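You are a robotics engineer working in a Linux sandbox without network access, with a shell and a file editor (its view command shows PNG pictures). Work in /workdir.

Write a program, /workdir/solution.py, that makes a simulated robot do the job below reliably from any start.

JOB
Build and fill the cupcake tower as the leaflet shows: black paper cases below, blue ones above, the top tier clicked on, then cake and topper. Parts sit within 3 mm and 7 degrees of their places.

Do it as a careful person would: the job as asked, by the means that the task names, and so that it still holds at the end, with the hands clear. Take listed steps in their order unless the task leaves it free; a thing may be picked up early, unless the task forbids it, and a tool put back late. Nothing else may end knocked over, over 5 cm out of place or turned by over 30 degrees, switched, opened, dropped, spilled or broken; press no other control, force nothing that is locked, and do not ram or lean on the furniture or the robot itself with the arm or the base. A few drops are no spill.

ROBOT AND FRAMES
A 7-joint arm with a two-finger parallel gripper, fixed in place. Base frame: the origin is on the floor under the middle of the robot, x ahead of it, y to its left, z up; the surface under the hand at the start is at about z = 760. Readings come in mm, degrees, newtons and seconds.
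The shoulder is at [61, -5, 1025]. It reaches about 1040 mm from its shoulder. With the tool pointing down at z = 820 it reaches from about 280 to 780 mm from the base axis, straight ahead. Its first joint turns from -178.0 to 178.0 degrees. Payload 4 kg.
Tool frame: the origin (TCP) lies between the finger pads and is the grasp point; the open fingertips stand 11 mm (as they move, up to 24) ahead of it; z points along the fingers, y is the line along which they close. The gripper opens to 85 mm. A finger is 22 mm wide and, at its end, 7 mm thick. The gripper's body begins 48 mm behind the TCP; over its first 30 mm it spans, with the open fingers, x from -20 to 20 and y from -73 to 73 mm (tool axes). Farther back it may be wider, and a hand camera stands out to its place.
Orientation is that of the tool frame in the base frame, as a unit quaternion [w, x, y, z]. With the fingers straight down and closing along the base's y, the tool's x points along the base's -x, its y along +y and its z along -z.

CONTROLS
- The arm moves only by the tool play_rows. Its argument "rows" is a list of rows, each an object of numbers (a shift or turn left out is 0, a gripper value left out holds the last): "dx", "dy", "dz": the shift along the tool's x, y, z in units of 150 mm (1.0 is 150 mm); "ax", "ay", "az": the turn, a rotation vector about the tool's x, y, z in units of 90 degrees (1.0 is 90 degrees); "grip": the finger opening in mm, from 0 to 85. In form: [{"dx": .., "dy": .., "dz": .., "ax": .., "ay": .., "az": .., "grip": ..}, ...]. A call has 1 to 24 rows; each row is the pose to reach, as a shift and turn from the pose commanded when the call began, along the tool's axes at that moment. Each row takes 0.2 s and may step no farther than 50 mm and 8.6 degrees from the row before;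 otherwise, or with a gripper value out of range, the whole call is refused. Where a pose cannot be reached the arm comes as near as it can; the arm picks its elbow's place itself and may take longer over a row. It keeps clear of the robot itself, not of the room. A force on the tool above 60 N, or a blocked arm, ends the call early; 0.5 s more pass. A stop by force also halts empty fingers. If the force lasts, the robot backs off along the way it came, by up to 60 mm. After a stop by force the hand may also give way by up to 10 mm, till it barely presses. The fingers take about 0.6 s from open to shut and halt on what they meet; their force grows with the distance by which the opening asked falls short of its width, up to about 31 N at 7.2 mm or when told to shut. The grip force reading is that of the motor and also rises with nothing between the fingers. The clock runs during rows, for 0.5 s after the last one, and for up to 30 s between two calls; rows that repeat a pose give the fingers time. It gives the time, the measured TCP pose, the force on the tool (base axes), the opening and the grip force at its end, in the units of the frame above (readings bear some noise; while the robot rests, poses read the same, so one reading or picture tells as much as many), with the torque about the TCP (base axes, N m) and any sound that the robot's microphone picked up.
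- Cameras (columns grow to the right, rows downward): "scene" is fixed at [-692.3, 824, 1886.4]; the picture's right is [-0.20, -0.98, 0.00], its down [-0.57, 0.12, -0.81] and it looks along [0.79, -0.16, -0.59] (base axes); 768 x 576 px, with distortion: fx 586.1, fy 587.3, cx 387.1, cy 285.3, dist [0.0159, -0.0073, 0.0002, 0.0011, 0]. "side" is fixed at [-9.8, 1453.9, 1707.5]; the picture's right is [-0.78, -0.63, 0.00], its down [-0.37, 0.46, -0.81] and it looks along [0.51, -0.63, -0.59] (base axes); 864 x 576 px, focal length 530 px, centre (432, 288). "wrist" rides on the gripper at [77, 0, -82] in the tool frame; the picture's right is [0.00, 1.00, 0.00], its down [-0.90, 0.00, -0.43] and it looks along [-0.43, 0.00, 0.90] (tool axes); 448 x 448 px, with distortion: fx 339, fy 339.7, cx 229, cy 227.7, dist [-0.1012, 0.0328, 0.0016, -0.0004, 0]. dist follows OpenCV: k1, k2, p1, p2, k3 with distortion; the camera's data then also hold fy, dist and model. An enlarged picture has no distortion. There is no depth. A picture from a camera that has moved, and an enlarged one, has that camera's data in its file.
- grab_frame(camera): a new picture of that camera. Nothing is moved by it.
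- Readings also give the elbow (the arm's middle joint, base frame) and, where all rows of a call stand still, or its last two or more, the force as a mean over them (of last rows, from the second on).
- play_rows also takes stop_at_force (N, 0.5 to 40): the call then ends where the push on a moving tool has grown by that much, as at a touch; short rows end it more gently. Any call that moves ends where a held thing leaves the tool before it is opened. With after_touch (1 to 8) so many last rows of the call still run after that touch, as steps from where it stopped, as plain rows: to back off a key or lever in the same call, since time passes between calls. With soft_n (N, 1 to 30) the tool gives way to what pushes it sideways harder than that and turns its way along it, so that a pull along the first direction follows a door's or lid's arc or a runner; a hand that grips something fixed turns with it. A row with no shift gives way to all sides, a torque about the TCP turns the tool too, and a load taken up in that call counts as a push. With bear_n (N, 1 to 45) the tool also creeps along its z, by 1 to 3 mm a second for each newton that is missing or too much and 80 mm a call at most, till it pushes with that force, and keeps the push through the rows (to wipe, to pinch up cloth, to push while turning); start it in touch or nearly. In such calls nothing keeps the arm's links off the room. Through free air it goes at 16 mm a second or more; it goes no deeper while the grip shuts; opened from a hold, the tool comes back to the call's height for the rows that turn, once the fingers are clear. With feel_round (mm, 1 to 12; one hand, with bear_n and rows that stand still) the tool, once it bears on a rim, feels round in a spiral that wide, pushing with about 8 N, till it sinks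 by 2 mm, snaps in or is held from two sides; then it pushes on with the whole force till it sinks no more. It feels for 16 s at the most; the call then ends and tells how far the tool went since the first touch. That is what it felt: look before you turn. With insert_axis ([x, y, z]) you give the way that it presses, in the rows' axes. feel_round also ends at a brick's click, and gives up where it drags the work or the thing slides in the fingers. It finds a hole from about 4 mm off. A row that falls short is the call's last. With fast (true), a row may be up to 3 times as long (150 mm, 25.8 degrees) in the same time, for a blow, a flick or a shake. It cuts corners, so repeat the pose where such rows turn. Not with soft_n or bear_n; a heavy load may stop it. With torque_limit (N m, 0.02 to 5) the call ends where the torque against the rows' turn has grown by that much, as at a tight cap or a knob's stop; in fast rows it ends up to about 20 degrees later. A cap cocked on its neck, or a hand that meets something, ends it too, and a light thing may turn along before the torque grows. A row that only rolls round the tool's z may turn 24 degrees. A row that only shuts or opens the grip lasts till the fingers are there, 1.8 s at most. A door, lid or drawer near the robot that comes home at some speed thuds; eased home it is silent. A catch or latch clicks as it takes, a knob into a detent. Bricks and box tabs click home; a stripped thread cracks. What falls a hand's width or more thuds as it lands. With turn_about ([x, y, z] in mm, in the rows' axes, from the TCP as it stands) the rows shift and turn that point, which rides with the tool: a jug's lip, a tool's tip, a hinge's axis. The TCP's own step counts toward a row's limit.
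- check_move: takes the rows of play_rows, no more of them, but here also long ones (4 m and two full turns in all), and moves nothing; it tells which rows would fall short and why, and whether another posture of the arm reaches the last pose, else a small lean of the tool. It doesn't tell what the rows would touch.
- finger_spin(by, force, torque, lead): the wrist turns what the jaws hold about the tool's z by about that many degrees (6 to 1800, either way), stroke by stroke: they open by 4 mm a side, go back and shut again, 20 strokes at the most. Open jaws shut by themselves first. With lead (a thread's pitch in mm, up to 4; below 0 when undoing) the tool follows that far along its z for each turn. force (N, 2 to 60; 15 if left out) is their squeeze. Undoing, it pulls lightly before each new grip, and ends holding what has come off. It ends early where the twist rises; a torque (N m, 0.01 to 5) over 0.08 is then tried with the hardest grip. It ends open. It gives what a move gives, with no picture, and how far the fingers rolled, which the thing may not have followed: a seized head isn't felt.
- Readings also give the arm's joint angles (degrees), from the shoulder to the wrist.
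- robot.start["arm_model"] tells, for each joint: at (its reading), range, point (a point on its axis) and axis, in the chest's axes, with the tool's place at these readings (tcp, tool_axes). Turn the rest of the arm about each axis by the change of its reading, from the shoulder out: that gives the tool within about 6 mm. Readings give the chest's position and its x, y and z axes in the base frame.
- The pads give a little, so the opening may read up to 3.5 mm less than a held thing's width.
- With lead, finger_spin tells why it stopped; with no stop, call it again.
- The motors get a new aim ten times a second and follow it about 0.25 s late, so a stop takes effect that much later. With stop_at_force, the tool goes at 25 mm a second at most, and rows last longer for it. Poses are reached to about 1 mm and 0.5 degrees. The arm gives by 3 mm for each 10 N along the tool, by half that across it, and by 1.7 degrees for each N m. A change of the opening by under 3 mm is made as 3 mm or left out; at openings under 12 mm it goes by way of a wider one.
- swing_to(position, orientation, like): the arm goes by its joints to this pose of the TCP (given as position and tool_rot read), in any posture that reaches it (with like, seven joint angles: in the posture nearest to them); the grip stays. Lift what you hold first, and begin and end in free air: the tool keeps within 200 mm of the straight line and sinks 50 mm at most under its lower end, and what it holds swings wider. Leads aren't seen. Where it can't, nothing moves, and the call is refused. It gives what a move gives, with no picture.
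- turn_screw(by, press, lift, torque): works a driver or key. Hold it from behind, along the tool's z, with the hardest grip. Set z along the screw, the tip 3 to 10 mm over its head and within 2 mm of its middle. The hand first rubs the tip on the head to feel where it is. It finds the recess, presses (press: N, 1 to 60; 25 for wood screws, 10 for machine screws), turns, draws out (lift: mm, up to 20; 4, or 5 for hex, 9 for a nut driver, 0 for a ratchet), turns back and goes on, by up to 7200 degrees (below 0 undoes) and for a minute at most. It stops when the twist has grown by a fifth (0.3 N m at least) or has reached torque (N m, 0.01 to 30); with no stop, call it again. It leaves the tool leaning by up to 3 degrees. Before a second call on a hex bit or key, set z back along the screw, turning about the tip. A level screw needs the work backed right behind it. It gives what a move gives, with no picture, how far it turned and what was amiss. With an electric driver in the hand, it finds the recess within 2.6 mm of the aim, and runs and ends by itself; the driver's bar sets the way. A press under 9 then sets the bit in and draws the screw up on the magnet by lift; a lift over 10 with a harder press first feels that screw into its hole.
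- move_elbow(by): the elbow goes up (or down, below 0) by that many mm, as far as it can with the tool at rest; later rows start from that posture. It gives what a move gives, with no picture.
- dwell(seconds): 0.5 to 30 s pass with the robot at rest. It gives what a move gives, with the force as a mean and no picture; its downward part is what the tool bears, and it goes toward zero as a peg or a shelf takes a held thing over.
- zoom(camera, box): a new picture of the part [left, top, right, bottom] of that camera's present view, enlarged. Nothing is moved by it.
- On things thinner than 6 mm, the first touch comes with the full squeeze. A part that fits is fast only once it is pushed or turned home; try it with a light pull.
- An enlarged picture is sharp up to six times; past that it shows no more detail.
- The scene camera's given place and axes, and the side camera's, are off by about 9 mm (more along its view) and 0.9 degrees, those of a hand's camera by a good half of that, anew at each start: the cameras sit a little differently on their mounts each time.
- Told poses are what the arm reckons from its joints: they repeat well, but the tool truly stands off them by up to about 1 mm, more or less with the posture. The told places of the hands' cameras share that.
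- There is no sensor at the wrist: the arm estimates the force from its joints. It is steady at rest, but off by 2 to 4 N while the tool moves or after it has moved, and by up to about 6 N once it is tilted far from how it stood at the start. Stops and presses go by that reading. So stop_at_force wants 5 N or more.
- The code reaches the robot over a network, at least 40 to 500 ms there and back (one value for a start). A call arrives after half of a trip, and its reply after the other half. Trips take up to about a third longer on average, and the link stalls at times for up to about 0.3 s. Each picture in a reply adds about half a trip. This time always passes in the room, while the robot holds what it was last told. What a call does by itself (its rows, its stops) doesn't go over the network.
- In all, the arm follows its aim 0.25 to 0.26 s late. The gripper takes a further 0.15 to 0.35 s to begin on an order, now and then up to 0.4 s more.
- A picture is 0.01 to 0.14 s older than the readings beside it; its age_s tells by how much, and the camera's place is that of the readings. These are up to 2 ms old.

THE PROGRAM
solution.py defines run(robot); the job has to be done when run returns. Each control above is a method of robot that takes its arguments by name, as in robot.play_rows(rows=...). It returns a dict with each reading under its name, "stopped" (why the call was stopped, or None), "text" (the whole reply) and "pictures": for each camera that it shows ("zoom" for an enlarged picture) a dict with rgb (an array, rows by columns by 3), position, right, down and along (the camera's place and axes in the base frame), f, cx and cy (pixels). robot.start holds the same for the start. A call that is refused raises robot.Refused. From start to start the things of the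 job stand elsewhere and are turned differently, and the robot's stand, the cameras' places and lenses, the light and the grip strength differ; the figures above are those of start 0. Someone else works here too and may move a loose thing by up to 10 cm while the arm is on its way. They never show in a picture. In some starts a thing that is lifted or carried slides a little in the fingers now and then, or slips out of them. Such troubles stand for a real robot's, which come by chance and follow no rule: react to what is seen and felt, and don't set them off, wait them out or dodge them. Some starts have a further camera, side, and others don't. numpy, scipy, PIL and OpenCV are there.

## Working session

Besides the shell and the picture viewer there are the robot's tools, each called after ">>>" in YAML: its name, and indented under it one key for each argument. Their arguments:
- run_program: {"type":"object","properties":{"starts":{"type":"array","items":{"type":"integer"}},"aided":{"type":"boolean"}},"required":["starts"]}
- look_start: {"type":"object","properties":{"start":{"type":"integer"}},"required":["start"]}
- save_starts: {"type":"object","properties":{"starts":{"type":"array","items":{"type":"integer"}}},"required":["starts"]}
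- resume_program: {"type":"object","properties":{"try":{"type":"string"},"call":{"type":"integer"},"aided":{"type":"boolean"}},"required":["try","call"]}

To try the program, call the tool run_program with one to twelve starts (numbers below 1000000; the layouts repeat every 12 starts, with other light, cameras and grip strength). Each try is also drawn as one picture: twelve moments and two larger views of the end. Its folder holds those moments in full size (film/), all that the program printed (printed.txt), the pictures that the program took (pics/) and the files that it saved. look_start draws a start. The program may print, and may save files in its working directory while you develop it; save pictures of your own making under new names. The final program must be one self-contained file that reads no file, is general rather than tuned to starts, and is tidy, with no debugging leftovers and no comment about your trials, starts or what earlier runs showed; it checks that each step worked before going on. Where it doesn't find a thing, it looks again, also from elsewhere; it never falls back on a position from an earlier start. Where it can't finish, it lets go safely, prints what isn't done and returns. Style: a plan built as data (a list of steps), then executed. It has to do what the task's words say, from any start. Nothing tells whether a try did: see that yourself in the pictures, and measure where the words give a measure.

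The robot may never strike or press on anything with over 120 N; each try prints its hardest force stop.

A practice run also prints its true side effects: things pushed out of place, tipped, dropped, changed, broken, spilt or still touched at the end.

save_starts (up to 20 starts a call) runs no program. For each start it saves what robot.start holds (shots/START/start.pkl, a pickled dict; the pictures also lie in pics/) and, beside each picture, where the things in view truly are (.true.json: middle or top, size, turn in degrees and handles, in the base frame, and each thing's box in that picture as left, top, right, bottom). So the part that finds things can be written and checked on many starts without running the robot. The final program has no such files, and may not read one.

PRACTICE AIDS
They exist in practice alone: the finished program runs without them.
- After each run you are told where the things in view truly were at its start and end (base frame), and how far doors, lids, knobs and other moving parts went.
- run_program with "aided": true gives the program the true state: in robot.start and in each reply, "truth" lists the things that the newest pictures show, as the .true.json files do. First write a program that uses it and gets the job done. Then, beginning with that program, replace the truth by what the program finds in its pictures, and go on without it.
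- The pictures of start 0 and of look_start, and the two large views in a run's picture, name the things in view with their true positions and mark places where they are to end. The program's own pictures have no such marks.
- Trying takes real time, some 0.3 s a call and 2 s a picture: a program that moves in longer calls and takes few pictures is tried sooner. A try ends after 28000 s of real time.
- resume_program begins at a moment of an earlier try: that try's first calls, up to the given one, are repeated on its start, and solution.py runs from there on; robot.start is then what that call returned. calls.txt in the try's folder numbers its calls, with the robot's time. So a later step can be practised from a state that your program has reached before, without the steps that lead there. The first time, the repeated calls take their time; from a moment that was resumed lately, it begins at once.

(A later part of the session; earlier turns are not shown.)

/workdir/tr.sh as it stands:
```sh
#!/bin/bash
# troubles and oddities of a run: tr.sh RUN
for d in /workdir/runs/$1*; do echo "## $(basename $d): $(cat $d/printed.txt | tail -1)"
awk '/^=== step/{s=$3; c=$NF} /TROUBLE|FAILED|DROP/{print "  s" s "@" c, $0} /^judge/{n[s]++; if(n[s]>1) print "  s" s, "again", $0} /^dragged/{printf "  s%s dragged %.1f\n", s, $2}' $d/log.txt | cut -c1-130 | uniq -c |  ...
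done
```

>>> run_program:
  starts: [321,322,323,324,325,326,327,328,329,330,331,332]
  aided: true

```text
start 321: the program ran to its end; ended at 1224 s after 502 calls; force stops 0; side effects: none; picture: runs/060_start321/film.png
truly, at the start (base frame, mm): bottom tier middle [446.0, 415.0, 784.0], turned -45.0 degrees; mini chocolate cupcake middle [122.0, 746.0, 793.0], turned -79.0 degrees; mini chocolate cupcake middle [232.0, 641.0, 793.0], turned -42.0 degrees; mini chocolate cupcake middle [80.0, 581.0, 793.0], turned -17.0 degrees; mini chocolate cupcake middle [301.0, 548.0, 793.0], turned 37.0 degrees; mini chocolate cupcake middle [17.0, 636.0, 793.0], turned -71.0 degrees; mini chocolate cupcake middle [127.0, 531.0, 793.0], turned -34.0 degrees; mini vanilla cupcake middle [126.0, 638.0, 793.0], turned -171.0 degrees; mini vanilla cupcake middle [42.0, 703.0, 793.0], turned -129.0 degrees; mini vanilla cupcake middle [179.0, 586.0, 793.0], turned -63.0 degrees; mini vanilla cupcake middle [228.0, 406.0, 781.0], turned -175.0 degrees; red banded pillar middle [460.0, 162.0, 806.0], turned 102.0 degrees; blue banded pillar middle [533.0, 130.0, 804.0], turned -42.0 degrees; middle tier middle [601.0, 235.0, 787.0], turned -42.0 degrees; little iced cake middle [595.0, 64.0, 791.0], turned 172.0 degrees; life ring topper middle [663.0, 26.0, 804.0], turned -42.0 degrees
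truly, at the end (base frame, mm): bottom tier middle [446.0, 415.0, 784.0], turned -45.0 degrees; mini chocolate cupcake middle [426.0, 342.0, 807.0], turned -45.0 degrees; mini chocolate cupcake middle [467.0, 489.0, 807.0], turned -45.0 degrees; mini chocolate cupcake middle [392.0, 469.0, 807.0], turned -47.0 degrees; mini chocolate cupcake middle [499.0, 362.0, 807.0], turned -44.0 degrees; mini chocolate cupcake middle [520.0, 435.0, 807.0], turned -44.0 degrees; mini chocolate cupcake middle [373.0, 396.0, 807.0], turned -45.0 degrees; mini vanilla cupcake middle [448.0, 467.0, 887.0], turned -46.0 degrees; mini vanilla cupcake middle [446.0, 364.0, 887.0], turned -45.0 degrees; mini vanilla cupcake middle [397.0, 416.0, 887.0], turned -46.0 degrees; mini vanilla cupcake middle [499.0, 415.0, 887.0], turned -44.0 degrees; red banded pillar middle [447.0, 415.0, 833.0], turned 134.0 degrees; blue banded pillar middle [447.0, 415.0, 917.0], turned -136.0 degrees; middle tier middle [447.0, 415.0, 876.0], turned -46.0 degrees; little iced cake middle [447.0, 415.0, 986.0], turned 170.0 degrees; life ring topper middle [448.0, 414.0, 1023.0], turned -45.0 degrees
DONE

start 322: the program ran to its end; ended at 853 s after 442 calls; force stops 0; side effects: none; picture: runs/060_start322/film.png
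truly, at the start (base frame, mm): bottom tier middle [507.0, 418.0, 784.0], turned -49.0 degrees; mini chocolate cupcake middle [178.0, 728.0, 793.0], turned 6.0 degrees; mini chocolate cupcake middle [326.0, 634.0, 793.0], turned -40.0 degrees; mini chocolate cupcake middle [219.0, 627.0, 793.0], turned -73.0 degrees; mini chocolate cupcake middle [362.0, 518.0, 793.0], turned -106.0 degrees; mini chocolate cupcake middle [153.0, 585.0, 793.0], turned -166.0 degrees; mini chocolate cupcake middle [210.0, 505.0, 793.0], turned 73.0 degrees; mini vanilla cupcake middle [269.0, 684.0, 793.0], turned -65.0 degrees; mini vanilla cupcake middle [36.0, 664.0, 781.0], turned 55.0 degrees; mini vanilla cupcake middle [275.0, 577.0, 793.0], turned -61.0 degrees; mini vanilla cupcake middle [297.0, 456.0, 793.0], turned -72.0 degrees; red banded pillar middle [543.0, 197.0, 806.0], turned -45.0 degrees; blue banded pillar middle [593.0, 115.0, 804.0], turned 135.0 degrees; middle tier middle [663.0, 252.0, 787.0], turned -45.0 degrees; little iced cake middle [655.0, 78.0, 791.0], turned -147.0 degrees; life ring topper middle [714.0, 40.0, 804.0], turned -45.0 degrees
truly, at the end (base frame, mm): bottom tier middle [507.0, 418.0, 784.0], turned -49.0 degrees; mini chocolate cupcake middle [483.0, 347.0, 807.0], turned -50.0 degrees; mini chocolate cupcake middle [557.0, 361.0, 807.0], turned -48.0 degrees; mini chocolate cupcake middle [457.0, 475.0, 807.0], turned -49.0 degrees; mini chocolate cupcake middle [432.0, 404.0, 807.0], turned -47.0 degrees; mini chocolate cupcake middle [531.0, 490.0, 807.0], turned -49.0 degrees; mini chocolate cupcake middle [582.0, 434.0, 807.0], turned -49.0 degrees; mini vanilla cupcake middle [504.0, 368.0, 887.0], turned -49.0 degrees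; mini vanilla cupcake middle [559.0, 415.0, 887.0], turned -49.0 degrees; mini vanilla cupcake middle [457.0, 422.0, 887.0], turned -49.0 degrees; mini vanilla cupcake middle [512.0, 471.0, 887.0], turned -49.0 degrees; red banded pillar middle [508.0, 419.0, 833.0], turned 42.0 degrees; blue banded pillar middle [508.0, 419.0, 917.0], turned -140.0 degrees; middle tier middle [508.0, 419.0, 876.0], turned -49.0 degrees; little iced cake middle [507.0, 419.0, 986.0], turned -150.0 degrees; life ring topper middle [506.0, 418.0, 1023.0], turned -48.0 degrees
DONE

start 323: the program ran to its end; ended at 991 s after 464 calls; force stops 0; side effects: none; picture: runs/060_start323/film.png
truly, at the start (base frame, mm): bottom tier middle [492.0, 429.0, 784.0], turned -43.0 degrees; mini chocolate cupcake middle [227.0, 750.0, 793.0], turned -80.0 degrees; mini chocolate cupcake middle [335.0, 642.0, 793.0], turned -43.0 degrees; mini chocolate cupcake middle [227.0, 642.0, 793.0], turned -76.0 degrees; mini chocolate cupcake middle [165.0, 565.0, 793.0], turned 39.0 degrees; mini chocolate cupcake middle [100.0, 603.0, 793.0], turned 114.0 degrees; mini chocolate cupcake middle [224.0, 479.0, 793.0], turned 30.0 degrees; mini vanilla cupcake middle [298.0, 448.0, 793.0], turned -50.0 degrees; mini vanilla cupcake middle [174.0, 696.0, 793.0], turned -31.0 degrees; mini vanilla cupcake middle [281.0, 588.0, 793.0], turned -64.0 degrees; mini vanilla cupcake middle [336.0, 519.0, 793.0], turned 171.0 degrees; red banded pillar middle [461.0, 260.0, 776.0], turned -132.0 degrees; blue banded pillar middle [577.0, 120.0, 804.0], turned 175.0 degrees; middle tier middle [652.0, 255.0, 787.0], turned -43.0 degrees; little iced cake middle [676.0, 114.0, 791.0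], turned -43.0 degrees; life ring topper middle [712.0, 45.0, 804.0], turned -43.0 degrees
truly, at the end (base frame, mm): bottom tier middle [492.0, 429.0, 784.0], turned -43.0 degrees; mini chocolate cupcake middle [476.0, 356.0, 807.0], turned -42.0 degrees; mini chocolate cupcake middle [419.0, 407.0, 807.0], turned -44.0 degrees; mini chocolate cupcake middle [509.0, 504.0, 807.0], turned -43.0 degrees; mini chocolate cupcake middle [436.0, 481.0, 807.0], turned -42.0 degrees; mini chocolate cupcake middle [565.0, 452.0, 807.0], turned -42.0 degrees; mini chocolate cupcake middle [548.0, 378.0, 807.0], turned -41.0 degrees; mini vanilla cupcake middle [442.0, 427.0, 887.0], turned -42.0 degrees; mini vanilla cupcake middle [545.0, 431.0, 887.0], turned -44.0 degrees; mini vanilla cupcake middle [495.0, 378.0, 887.0], turned -43.0 degrees; mini vanilla cupcake middle [491.0, 482.0, 887.0], turned -43.0 degrees; red banded pillar middle [492.0, 429.0, 833.0], turned -134.0 degrees; blue banded pillar middle [493.0, 429.0, 917.0], turned -133.0 degrees; middle tier middle [493.0, 429.0, 876.0], turned -43.0 degrees; little iced cake middle [494.0, 428.0, 986.0], turned -41.0 degrees; life ring topper middle [493.0, 430.0, 1023.0], turned -43.0 degrees
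DONE

start 324: the program ran to its end; ended at 1004 s after 528 calls; force stops 0; side effects: none; picture: runs/060_start324/film.png
truly, at the start (base frame, mm): bottom tier middle [424.0, 473.0, 784.0], turned -43.0 degrees; mini chocolate cupcake middle [163.0, 811.0, 793.0], turned -79.0 degrees; mini chocolate cupcake middle [272.0, 705.0, 793.0], turned -42.0 degrees; mini chocolate cupcake middle [119.0, 661.0, 793.0], turned -17.0 degrees; mini chocolate cupcake middle [297.0, 603.0, 793.0], turned 36.0 degrees; mini chocolate cupcake middle [26.0, 704.0, 793.0], turned 47.0 degrees; mini chocolate cupcake middle [166.0, 596.0, 793.0], turned -34.0 degrees; mini vanilla cupcake middle [218.0, 758.0, 793.0], turned -67.0 degrees; mini vanilla cupcake middle [110.0, 756.0, 793.0], turned -30.0 degrees; mini vanilla cupcake middle [219.0, 650.0, 793.0], turned -63.0 degrees; mini vanilla cupcake middle [196.0, 523.0, 793.0], turned 65.0 degrees; red banded pillar middle [537.0, 206.0, 806.0], turned 37.0 degrees; blue banded pillar middle [409.0, 278.0, 795.0], turned 32.0 degrees; middle tier middle [605.0, 307.0, 787.0], turned -46.0 degrees; little iced cake middle [583.0, 139.0, 791.0], turned 9.0 degrees; life ring topper middle [654.0, 94.0, 804.0], turned -46.0 degrees
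truly, at the end (base frame, mm): bottom tier middle [424.0, 473.0, 784.0], turned -43.0 degrees; mini chocolate cupcake middle [408.0, 398.0, 807.0], turned -42.0 degrees; mini chocolate cupcake middle [352.0, 450.0, 807.0], turned -43.0 degrees; mini chocolate cupcake middle [480.0, 422.0, 807.0], turned -43.0 degrees; mini chocolate cupcake middle [497.0, 496.0, 807.0], turned -44.0 degrees; mini chocolate cupcake middle [368.0, 524.0, 807.0], turned -43.0 degrees; mini chocolate cupcake middle [441.0, 547.0, 807.0], turned -43.0 degrees; mini vanilla cupcake middle [477.0, 475.0, 887.0], turned -45.0 degrees; mini vanilla cupcake middle [428.0, 421.0, 887.0], turned -45.0 degrees; mini vanilla cupcake middle [374.0, 470.0, 887.0], turned -43.0 degrees; mini vanilla cupcake middle [422.0, 525.0, 887.0], turned -42.0 degrees; red banded pillar middle [425.0, 473.0, 833.0], turned 138.0 degrees; blue banded pillar middle [425.0, 473.0, 917.0], turned 136.0 degrees; middle tier middle [425.0, 473.0, 876.0], turned -42.0 degrees; little iced cake middle [425.0, 473.0, 986.0], turned 12.0 degrees; life ring topper middle [427.0, 474.0, 1023.0], turned -42.0 degrees
DONE

start 325: the program ran to its end; ended at 844 s after 414 calls; force stops 0; side effects: none; picture: runs/060_start325/film.png
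truly, at the start (base frame, mm): bottom tier middle [438.0, 496.0, 784.0], turned -46.0 degrees; mini chocolate cupcake middle [314.0, 622.0, 793.0], turned -50.0 degrees; mini chocolate cupcake middle [271.0, 695.0, 793.0], turned -48.0 degrees; mini chocolate cupcake middle [164.0, 703.0, 793.0], turned -81.0 degrees; mini chocolate cupcake middle [262.0, 587.0, 793.0], turned -44.0 degrees; mini chocolate cupcake middle [52.0, 690.0, 793.0], turned 85.0 degrees; mini chocolate cupcake middle [113.0, 616.0, 793.0], turned 156.0 degrees; mini vanilla cupcake middle [222.0, 752.0, 793.0], turned -73.0 degrees; mini vanilla cupcake middle [136.0, 819.0, 793.0], turned -89.0 degrees; mini vanilla cupcake middle [213.0, 645.0, 793.0], turned -69.0 degrees; mini vanilla cupcake middle [208.0, 501.0, 793.0], turned 170.0 degrees; red banded pillar middle [457.0, 244.0, 806.0], turned 88.0 degrees; blue banded pillar middle [525.0, 205.0, 804.0], turned -43.0 degrees; middle tier middle [595.0, 310.0, 787.0], turned -43.0 degrees; little iced cake middle [570.0, 128.0, 791.0], turned 106.0 degrees; life ring topper middle [655.0, 100.0, 804.0], turned -43.0 degrees
truly, at the end (base frame, mm): bottom tier middle [438.0, 496.0, 784.0], turned -46.0 degrees; mini chocolate cupcake middle [512.0, 516.0, 807.0], turned -45.0 degrees; mini chocolate cupcake middle [365.0, 478.0, 807.0], turned -46.0 degrees; mini chocolate cupcake middle [419.0, 423.0, 807.0], turned -46.0 degrees; mini chocolate cupcake middle [458.0, 569.0, 807.0], turned -44.0 degrees; mini chocolate cupcake middle [385.0, 550.0, 807.0], turned -47.0 degrees; mini chocolate cupcake middle [491.0, 443.0, 807.0], turned -46.0 degrees; mini vanilla cupcake middle [437.0, 446.0, 887.0], turned -47.0 degrees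; mini vanilla cupcake middle [491.0, 497.0, 887.0], turned -46.0 degrees; mini vanilla cupcake middle [387.0, 499.0, 887.0], turned -47.0 degrees; mini vanilla cupcake middle [440.0, 549.0, 887.0], turned -47.0 degrees; red banded pillar middle [439.0, 497.0, 833.0], turned 134.0 degrees; blue banded pillar middle [439.0, 497.0, 917.0], turned 44.0 degrees; middle tier middle [439.0, 497.0, 876.0], turned -46.0 degrees; little iced cake middle [439.0, 497.0, 986.0], turned 108.0 degrees; life ring topper middle [438.0, 496.0, 1023.0], turned -46.0 degrees
DONE

start 326: the program ran to its end; ended at 1108 s after 524 calls; force stops 0; side effects: none; picture: runs/060_start326/film.png
truly, at the start (base frame, mm): bottom tier middle [492.0, 411.0, 784.0], turned -43.0 degrees; mini chocolate cupcake middle [177.0, 581.0, 793.0], turned -140.0 degrees; mini chocolate cupcake middle [329.0, 623.0, 793.0], turned 144.0 degrees; mini chocolate cupcake middle [227.0, 642.0, 793.0], turned -76.0 degrees; mini chocolate cupcake middle [369.0, 539.0, 793.0], turned 13.0 degrees; mini chocolate cupcake middle [75.0, 629.0, 793.0], turned 81.0 degrees; mini chocolate cupcake middle [227.0, 535.0, 793.0], turned -35.0 degrees; mini vanilla cupcake middle [281.0, 696.0, 793.0], turned -68.0 degrees; mini vanilla cupcake middle [146.0, 788.0, 781.0], turned 88.0 degrees; mini vanilla cupcake middle [123.0, 701.0, 793.0], turned -157.0 degrees; mini vanilla cupcake middle [323.0, 470.0, 793.0], turned -29.0 degrees; red banded pillar middle [541.0, 192.0, 806.0], turned 51.0 degrees; blue banded pillar middle [605.0, 123.0, 804.0], turned -48.0 degrees; middle tier middle [685.0, 220.0, 787.0], turned -48.0 degrees; little iced cake middle [695.0, 78.0, 791.0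], turned -48.0 degrees; life ring topper middle [724.0, 5.0, 804.0], turned -48.0 degrees
truly, at the end (base frame, mm): bottom tier middle [492.0, 411.0, 784.0], turned -43.0 degrees; mini chocolate cupcake middle [419.0, 390.0, 807.0], turned -44.0 degrees; mini chocolate cupcake middle [508.0, 486.0, 807.0], turned -44.0 degrees; mini chocolate cupcake middle [475.0, 338.0, 807.0], turned -42.0 degrees; mini chocolate cupcake middle [436.0, 465.0, 807.0], turned -42.0 degrees; mini chocolate cupcake middle [565.0, 433.0, 807.0], turned -45.0 degrees; mini chocolate cupcake middle [548.0, 361.0, 807.0], turned -43.0 degrees; mini vanilla cupcake middle [494.0, 361.0, 887.0], turned -44.0 degrees; mini vanilla cupcake middle [545.0, 413.0, 887.0], turned -43.0 degrees; mini vanilla cupcake middle [442.0, 410.0, 887.0], turned -42.0 degrees; mini vanilla cupcake middle [491.0, 463.0, 887.0], turned -43.0 degrees; red banded pillar middle [492.0, 412.0, 833.0], turned 137.0 degrees; blue banded pillar middle [493.0, 412.0, 917.0], turned -131.0 degrees; middle tier middle [493.0, 412.0, 876.0], turned -44.0 degrees; little iced cake middle [492.0, 412.0, 986.0], turned -90.0 degrees; life ring topper middle [491.0, 411.0, 1023.0], turned -43.0 degrees
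DONE

start 327: the program ran to its end; ended at 1257 s after 641 calls; force stops 0; side effects: none; picture: runs/060_start327/film.png
truly, at the start (base frame, mm): bottom tier middle [366.0, 477.0, 784.0], turned -44.0 degrees; mini chocolate cupcake middle [100.0, 807.0, 793.0], turned -84.0 degrees; mini chocolate cupcake middle [198.0, 692.0, 793.0], turned -47.0 degrees; mini chocolate cupcake middle [28.0, 654.0, 793.0], turned 17.0 degrees; mini chocolate cupcake middle [190.0, 585.0, 793.0], turned -43.0 degrees; mini chocolate cupcake middle [-53.0, 787.0, 781.0], turned -138.0 degrees; mini chocolate cupcake middle [83.0, 593.0, 793.0], turned -39.0 degrees; mini vanilla cupcake middle [149.0, 749.0, 793.0], turned -72.0 degrees; mini vanilla cupcake middle [70.0, 727.0, 793.0], turned -153.0 degrees; mini vanilla cupcake middle [141.0, 642.0, 793.0], turned -68.0 degrees; mini vanilla cupcake middle [157.0, 508.0, 793.0], turned -52.0 degrees; red banded pillar middle [406.0, 250.0, 806.0], turned 46.0 degrees; blue banded pillar middle [448.0, 222.0, 804.0], turned -45.0 degrees; middle tier middle [521.0, 323.0, 787.0], turned -45.0 degrees; little iced cake middle [475.0, 132.0, 788.0], turned 95.0 degrees; life ring topper middle [573.0, 111.0, 804.0], turned -45.0 degrees
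truly, at the end (base frame, mm): bottom tier middle [366.0, 477.0, 784.0], turned -44.0 degrees; mini chocolate cupcake middle [293.0, 457.0, 807.0], turned -43.0 degrees; mini chocolate cupcake middle [312.0, 531.0, 807.0], turned -44.0 degrees; mini chocolate cupcake middle [421.0, 425.0, 807.0], turned -43.0 degrees; mini chocolate cupcake middle [440.0, 499.0, 807.0], turned -43.0 degrees; mini chocolate cupcake middle [348.0, 403.0, 807.0], turned -45.0 degrees; mini chocolate cupcake middle [385.0, 551.0, 807.0], turned -45.0 degrees; mini vanilla cupcake middle [369.0, 426.0, 887.0], turned -44.0 degrees; mini vanilla cupcake middle [418.0, 478.0, 887.0], turned -43.0 degrees; mini vanilla cupcake middle [316.0, 475.0, 887.0], turned -44.0 degrees; mini vanilla cupcake middle [366.0, 528.0, 887.0], turned -43.0 degrees; red banded pillar middle [367.0, 477.0, 833.0], turned 46.0 degrees; blue banded pillar middle [368.0, 477.0, 917.0], turned -134.0 degrees; middle tier middle [367.0, 477.0, 876.0], turned -44.0 degrees; little iced cake middle [367.0, 477.0, 986.0], turned 5.0 degrees; life ring topper middle [366.0, 476.0, 1023.0], turned -44.0 degrees
DONE

start 328: the program ran to its end; ended at 927 s after 493 calls; force stops 0; side effects: none; picture: runs/060_start328/film.png
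truly, at the start (base frame, mm): bottom tier middle [463.0, 449.0, 784.0], turned -46.0 degrees; mini chocolate cupcake middle [180.0, 664.0, 793.0], turned -127.0 degrees; mini chocolate cupcake middle [296.0, 666.0, 793.0], turned -44.0 degrees; mini chocolate cupcake middle [196.0, 526.0, 793.0], turned -66.0 degrees; mini chocolate cupcake middle [341.0, 593.0, 793.0], turned 49.0 degrees; mini chocolate cupcake middle [39.0, 670.0, 793.0], turned -10.0 degrees; mini chocolate cupcake middle [127.0, 620.0, 793.0], turned -139.0 degrees; mini vanilla cupcake middle [243.0, 721.0, 793.0], turned -69.0 degrees; mini vanilla cupcake middle [136.0, 723.0, 793.0], turned -32.0 degrees; mini vanilla cupcake middle [272.0, 563.0, 793.0], turned -15.0 degrees; mini vanilla cupcake middle [280.0, 438.0, 781.0], turned 38.0 degrees; red banded pillar middle [486.0, 231.0, 806.0], turned -179.0 degrees; blue banded pillar middle [542.0, 194.0, 804.0], turned -36.0 degrees; middle tier middle [631.0, 269.0, 787.0], turned -43.0 degrees; little iced cake middle [608.0, 87.0, 791.0], turned -23.0 degrees; life ring topper middle [691.0, 59.0, 804.0], turned -43.0 degrees
truly, at the end (base frame, mm): bottom tier middle [463.0, 449.0, 784.0], turned -46.0 degrees; mini chocolate cupcake middle [484.0, 522.0, 807.0], turned -48.0 degrees; mini chocolate cupcake middle [442.0, 376.0, 807.0], turned -47.0 degrees; mini chocolate cupcake middle [411.0, 505.0, 807.0], turned -47.0 degrees; mini chocolate cupcake middle [516.0, 394.0, 807.0], turned -47.0 degrees; mini chocolate cupcake middle [537.0, 467.0, 807.0], turned -46.0 degrees; mini chocolate cupcake middle [390.0, 432.0, 807.0], turned -46.0 degrees; mini vanilla cupcake middle [462.0, 397.0, 887.0], turned -48.0 degrees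; mini vanilla cupcake middle [412.0, 451.0, 887.0], turned -47.0 degrees; mini vanilla cupcake middle [465.0, 500.0, 887.0], turned -46.0 degrees; mini vanilla cupcake middle [516.0, 447.0, 887.0], turned -46.0 degrees; red banded pillar middle [463.0, 449.0, 833.0], turned -137.0 degrees; blue banded pillar middle [463.0, 449.0, 917.0], turned -48.0 degrees; middle tier middle [463.0, 449.0, 876.0], turned -48.0 degrees; little iced cake middle [463.0, 448.0, 986.0], turned -24.0 degrees; life ring topper middle [464.0, 447.0, 1023.0], turned -46.0 degrees
DONE

start 329: the program ran to its end; ended at 1125 s after 532 calls; force stops 0; side effects: none; picture: runs/060_start329/film.png
truly, at the start (base frame, mm): bottom tier middle [388.0, 460.0, 784.0], turned -51.0 degrees; mini chocolate cupcake middle [-22.0, 694.0, 793.0], turned -89.0 degrees; mini chocolate cupcake middle [205.0, 669.0, 793.0], turned -44.0 degrees; mini chocolate cupcake middle [79.0, 642.0, 793.0], turned 56.0 degrees; mini chocolate cupcake middle [199.0, 551.0, 793.0], turned -178.0 degrees; mini chocolate cupcake middle [46.0, 729.0, 793.0], turned -61.0 degrees; mini chocolate cupcake middle [95.0, 564.0, 793.0], turned -36.0 degrees; mini vanilla cupcake middle [152.0, 724.0, 793.0], turned -69.0 degrees; mini vanilla cupcake middle [21.0, 599.0, 793.0], turned 67.0 degrees; mini vanilla cupcake middle [150.0, 616.0, 793.0], turned -65.0 degrees; mini vanilla cupcake middle [142.0, 498.0, 793.0], turned 70.0 degrees; red banded pillar middle [493.0, 157.0, 806.0], turned 129.0 degrees; blue banded pillar middle [627.0, 172.0, 804.0], turned -100.0 degrees; middle tier middle [553.0, 279.0, 787.0], turned -45.0 degrees; little iced cake middle [412.0, 227.0, 791.0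], turned 49.0 degrees; life ring topper middle [605.0, 67.0, 804.0], turned -45.0 degrees
truly, at the end (base frame, mm): bottom tier middle [388.0, 460.0, 784.0], turned -51.0 degrees; mini chocolate cupcake middle [436.0, 402.0, 807.0], turned -51.0 degrees; mini chocolate cupcake middle [414.0, 532.0, 807.0], turned -50.0 degrees; mini chocolate cupcake middle [312.0, 448.0, 807.0], turned -52.0 degrees; mini chocolate cupcake middle [462.0, 472.0, 807.0], turned -52.0 degrees; mini chocolate cupcake middle [361.0, 390.0, 807.0], turned -52.0 degrees; mini chocolate cupcake middle [339.0, 519.0, 807.0], turned -52.0 degrees; mini vanilla cupcake middle [440.0, 454.0, 887.0], turned -50.0 degrees; mini vanilla cupcake middle [383.0, 410.0, 887.0], turned -52.0 degrees; mini vanilla cupcake middle [337.0, 466.0, 887.0], turned -51.0 degrees; mini vanilla cupcake middle [394.0, 512.0, 887.0], turned -52.0 degrees; red banded pillar middle [388.0, 460.0, 833.0], turned -141.0 degrees; blue banded pillar middle [389.0, 461.0, 917.0], turned -142.0 degrees; middle tier middle [389.0, 460.0, 876.0], turned -51.0 degrees; little iced cake middle [389.0, 461.0, 986.0], turned 58.0 degrees; life ring topper middle [391.0, 461.0, 1023.0], turned -51.0 degrees
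DONE

start 330: the program ran to its end; ended at 978 s after 448 calls; force stops 0; side effects: none; picture: runs/060_start330/film.png
truly, at the start (base frame, mm): bottom tier middle [347.0, 477.0, 784.0], turned -122.0 degrees; mini chocolate cupcake middle [80.0, 810.0, 793.0], turned -77.0 degrees; mini chocolate cupcake middle [192.0, 707.0, 793.0], turned -40.0 degrees; mini chocolate cupcake middle [85.0, 702.0, 793.0], turned -73.0 degrees; mini chocolate cupcake middle [215.0, 618.0, 793.0], turned 131.0 degrees; mini chocolate cupcake middle [-14.0, 675.0, 793.0], turned -11.0 degrees; mini chocolate cupcake middle [64.0, 567.0, 793.0], turned 70.0 degrees; mini vanilla cupcake middle [136.0, 758.0, 793.0], turned -65.0 degrees; mini vanilla cupcake middle [0.0, 780.0, 793.0], turned -161.0 degrees; mini vanilla cupcake middle [117.0, 624.0, 793.0], turned 32.0 degrees; mini vanilla cupcake middle [158.0, 544.0, 793.0], turned 53.0 degrees; red banded pillar middle [395.0, 253.0, 806.0], turned -46.0 degrees; blue banded pillar middle [430.0, 200.0, 804.0], turned 106.0 degrees; middle tier middle [516.0, 307.0, 787.0], turned -46.0 degrees; little iced cake middle [487.0, 161.0, 791.0], turned -136.0 degrees; life ring topper middle [563.0, 94.0, 804.0], turned -46.0 degrees
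truly, at the end (base frame, mm): bottom tier middle [347.0, 477.0, 784.0], turned -122.0 degrees; mini chocolate cupcake middle [271.0, 480.0, 807.0], turned -122.0 degrees; mini chocolate cupcake middle [312.0, 545.0, 807.0], turned -123.0 degrees; mini chocolate cupcake middle [388.0, 542.0, 807.0], turned -122.0 degrees; mini chocolate cupcake middle [308.0, 413.0, 807.0], turned -122.0 degrees; mini chocolate cupcake middle [424.0, 475.0, 807.0], turned -122.0 degrees; mini chocolate cupcake middle [384.0, 411.0, 807.0], turned -124.0 degrees; mini vanilla cupcake middle [398.0, 490.0, 887.0], turned -122.0 degrees; mini vanilla cupcake middle [360.0, 427.0, 887.0], turned -121.0 degrees; mini vanilla cupcake middle [298.0, 466.0, 887.0], turned -121.0 degrees; mini vanilla cupcake middle [336.0, 528.0, 887.0], turned -123.0 degrees; red banded pillar middle [347.0, 477.0, 833.0], turned -31.0 degrees; blue banded pillar middle [349.0, 478.0, 917.0], turned 59.0 degrees; middle tier middle [348.0, 478.0, 876.0], turned -31.0 degrees; little iced cake middle [348.0, 478.0, 986.0], turned -136.0 degrees; life ring topper middle [349.0, 479.0, 1023.0], turned 58.0 degrees
DONE

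start 331: the program ran to its end; ended at 919 s after 438 calls; force stops 0; side effects: none; picture: runs/060_start331/film.png
truly, at the start (base frame, mm): bottom tier middle [525.0, 10.0, 784.0], turned -92.0 degrees; mini chocolate cupcake middle [591.0, 419.0, 793.0], turned -125.0 degrees; mini chocolate cupcake middle [591.0, 267.0, 793.0], turned -88.0 degrees; mini chocolate cupcake middle [407.0, 459.0, 793.0], turned 169.0 degrees; mini chocolate cupcake middle [538.0, 193.0, 793.0], turned 91.0 degrees; mini chocolate cupcake middle [408.0, 373.0, 793.0], turned 5.0 degrees; mini chocolate cupcake middle [429.0, 282.0, 793.0], turned 1.0 degrees; mini vanilla cupcake middle [505.0, 367.0, 793.0], turned 173.0 degrees; mini vanilla cupcake middle [513.0, 440.0, 793.0], turned 118.0 degrees; mini vanilla cupcake middle [515.0, 267.0, 793.0], turned -109.0 degrees; mini vanilla cupcake middle [434.0, 164.0, 793.0], turned 10.0 degrees; red banded pillar middle [426.0, -185.0, 806.0], turned 127.0 degrees; blue banded pillar middle [413.0, -256.0, 804.0], turned 60.0 degrees; middle tier middle [537.0, -225.0, 787.0], turned -93.0 degrees; little iced cake middle [445.0, -333.0, 791.0], turned -93.0 degrees; life ring topper middle [415.0, -405.0, 804.0], turned -93.0 degrees
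truly, at the end (base frame, mm): bottom tier middle [525.0, 10.0, 784.0], turned -92.0 degrees; mini chocolate cupcake middle [459.0, -25.0, 807.0], turned -93.0 degrees; mini chocolate cupcake middle [460.0, 51.0, 807.0], turned -91.0 degrees; mini chocolate cupcake middle [593.0, 47.0, 807.0], turned -92.0 degrees; mini chocolate cupcake middle [523.0, -65.0, 807.0], turned -92.0 degrees; mini chocolate cupcake middle [590.0, -29.0, 807.0], turned -91.0 degrees; mini chocolate cupcake middle [528.0, 86.0, 807.0], turned -93.0 degrees; mini vanilla cupcake middle [563.0, 44.0, 887.0], turned -91.0 degrees; mini vanilla cupcake middle [491.0, 48.0, 887.0], turned -93.0 degrees; mini vanilla cupcake middle [489.0, -25.0, 887.0], turned -92.0 degrees; mini vanilla cupcake middle [562.0, -28.0, 887.0], turned -92.0 degrees; red banded pillar middle [526.0, 10.0, 833.0], turned 178.0 degrees; blue banded pillar middle [526.0, 10.0, 917.0], turned 88.0 degrees; middle tier middle [526.0, 10.0, 876.0], turned -92.0 degrees; little iced cake middle [526.0, 10.0, 986.0], turned -94.0 degrees; life ring topper middle [524.0, 10.0, 1023.0], turned -91.0 degrees
DONE

start 332: the program ran to its end; ended at 1028 s after 494 calls; force stops 0; side effects: none; picture: runs/060_start332/film.png
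truly, at the start (base frame, mm): bottom tier middle [444.0, 476.0, 784.0], turned -47.0 degrees; mini chocolate cupcake middle [192.0, 785.0, 793.0], turned -80.0 degrees; mini chocolate cupcake middle [300.0, 678.0, 793.0], turned -43.0 degrees; mini chocolate cupcake middle [184.0, 667.0, 793.0], turned -110.0 degrees; mini chocolate cupcake middle [298.0, 557.0, 793.0], turned 45.0 degrees; mini chocolate cupcake middle [65.0, 687.0, 793.0], turned 47.0 degrees; mini chocolate cupcake middle [140.0, 564.0, 793.0], turned -72.0 degrees; mini vanilla cupcake middle [246.0, 731.0, 793.0], turned -68.0 degrees; mini vanilla cupcake middle [138.0, 731.0, 793.0], turned -31.0 degrees; mini vanilla cupcake middle [246.0, 624.0, 793.0], turned -64.0 degrees; mini vanilla cupcake middle [246.0, 516.0, 793.0], turned -27.0 degrees; red banded pillar middle [566.0, 144.0, 806.0], turned -87.0 degrees; blue banded pillar middle [757.0, 61.0, 776.0], turned -134.0 degrees; middle tier middle [599.0, 295.0, 787.0], turned -45.0 degrees; little iced cake middle [648.0, 155.0, 791.0], turned 134.0 degrees; life ring topper middle [650.0, 83.0, 804.0], turned -45.0 degrees
truly, at the end (base frame, mm): bottom tier middle [444.0, 476.0, 784.0], turned -47.0 degrees; mini chocolate cupcake middle [422.0, 404.0, 807.0], turned -46.0 degrees; mini chocolate cupcake middle [370.0, 461.0, 807.0], turned -48.0 degrees; mini chocolate cupcake middle [467.0, 549.0, 807.0], turned -48.0 degrees; mini chocolate cupcake middle [393.0, 532.0, 807.0], turned -48.0 degrees; mini chocolate cupcake middle [496.0, 421.0, 807.0], turned -48.0 degrees; mini chocolate cupcake middle [519.0, 493.0, 807.0], turned -46.0 degrees; mini vanilla cupcake middle [448.0, 529.0, 887.0], turned -47.0 degrees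; mini vanilla cupcake middle [496.0, 474.0, 887.0], turned -46.0 degrees; mini vanilla cupcake middle [444.0, 426.0, 887.0], turned -49.0 degrees; mini vanilla cupcake middle [393.0, 479.0, 887.0], turned -47.0 degrees; red banded pillar middle [445.0, 476.0, 833.0], turned -47.0 degrees; blue banded pillar middle [446.0, 477.0, 917.0], turned -48.0 degrees; middle tier middle [445.0, 476.0, 876.0], turned 42.0 degrees; little iced cake middle [445.0, 477.0, 986.0], turned 131.0 degrees; life ring topper middle [445.0, 476.0, 1023.0], turned -47.0 degrees
DONE
```

```bash
cd /workdir && ./tr.sh 060
```

```text
## 060_start321: DONE
s7@177 TROUBLE the cupcake in a black case has slipped
s9 dragged -0.8
## 060_start322: DONE
s9 dragged -1.1
## 060_start323: DONE
s9 dragged -1.6
s9 dragged -1.3
s9 dragged -1.0
## 060_start324: DONE
s7 again judge [ 0.8 -0.1  0.7] turn 0.6
s9 dragged 1.2
s14@362 TROUBLE the top tier has slipped
## 060_start325: DONE
s9 dragged 1.2
s9 dragged -0.2
## 060_start326: DONE
s9 dragged -0.4
s15@424 TROUBLE the cake is no longer where it was
## 060_start327: DONE
s2@66 TROUBLE the cupcake in a black case is no longer where it was
s7@215 TROUBLE the cupcake in a black case can't be brought to its place
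s7@215 TROUBLE the cupcake in a black case can't be reached
s9 dragged -2.2
s9 dragged -1.5
s9 dragged 0.4
## 060_start328: DONE
s6@151 TROUBLE the cupcake in a black case has slipped
s9 dragged -0.9
## 060_start329: DONE
s9 dragged -7.3
s9 dragged -0.5
s12@314 TROUBLE the cupcake in a blue case has slipped
## 060_start330: DONE
s9 dragged 0.5
## 060_start331: DONE
s9 dragged -2.0
s9 dragged -1.7
s9 dragged -1.2
s9 dragged -0.5
## 060_start332: DONE
s9 dragged 4.6
s9 dragged 3.3
s9 dragged -0.9
s15@398 TROUBLE the cake has slipped
```

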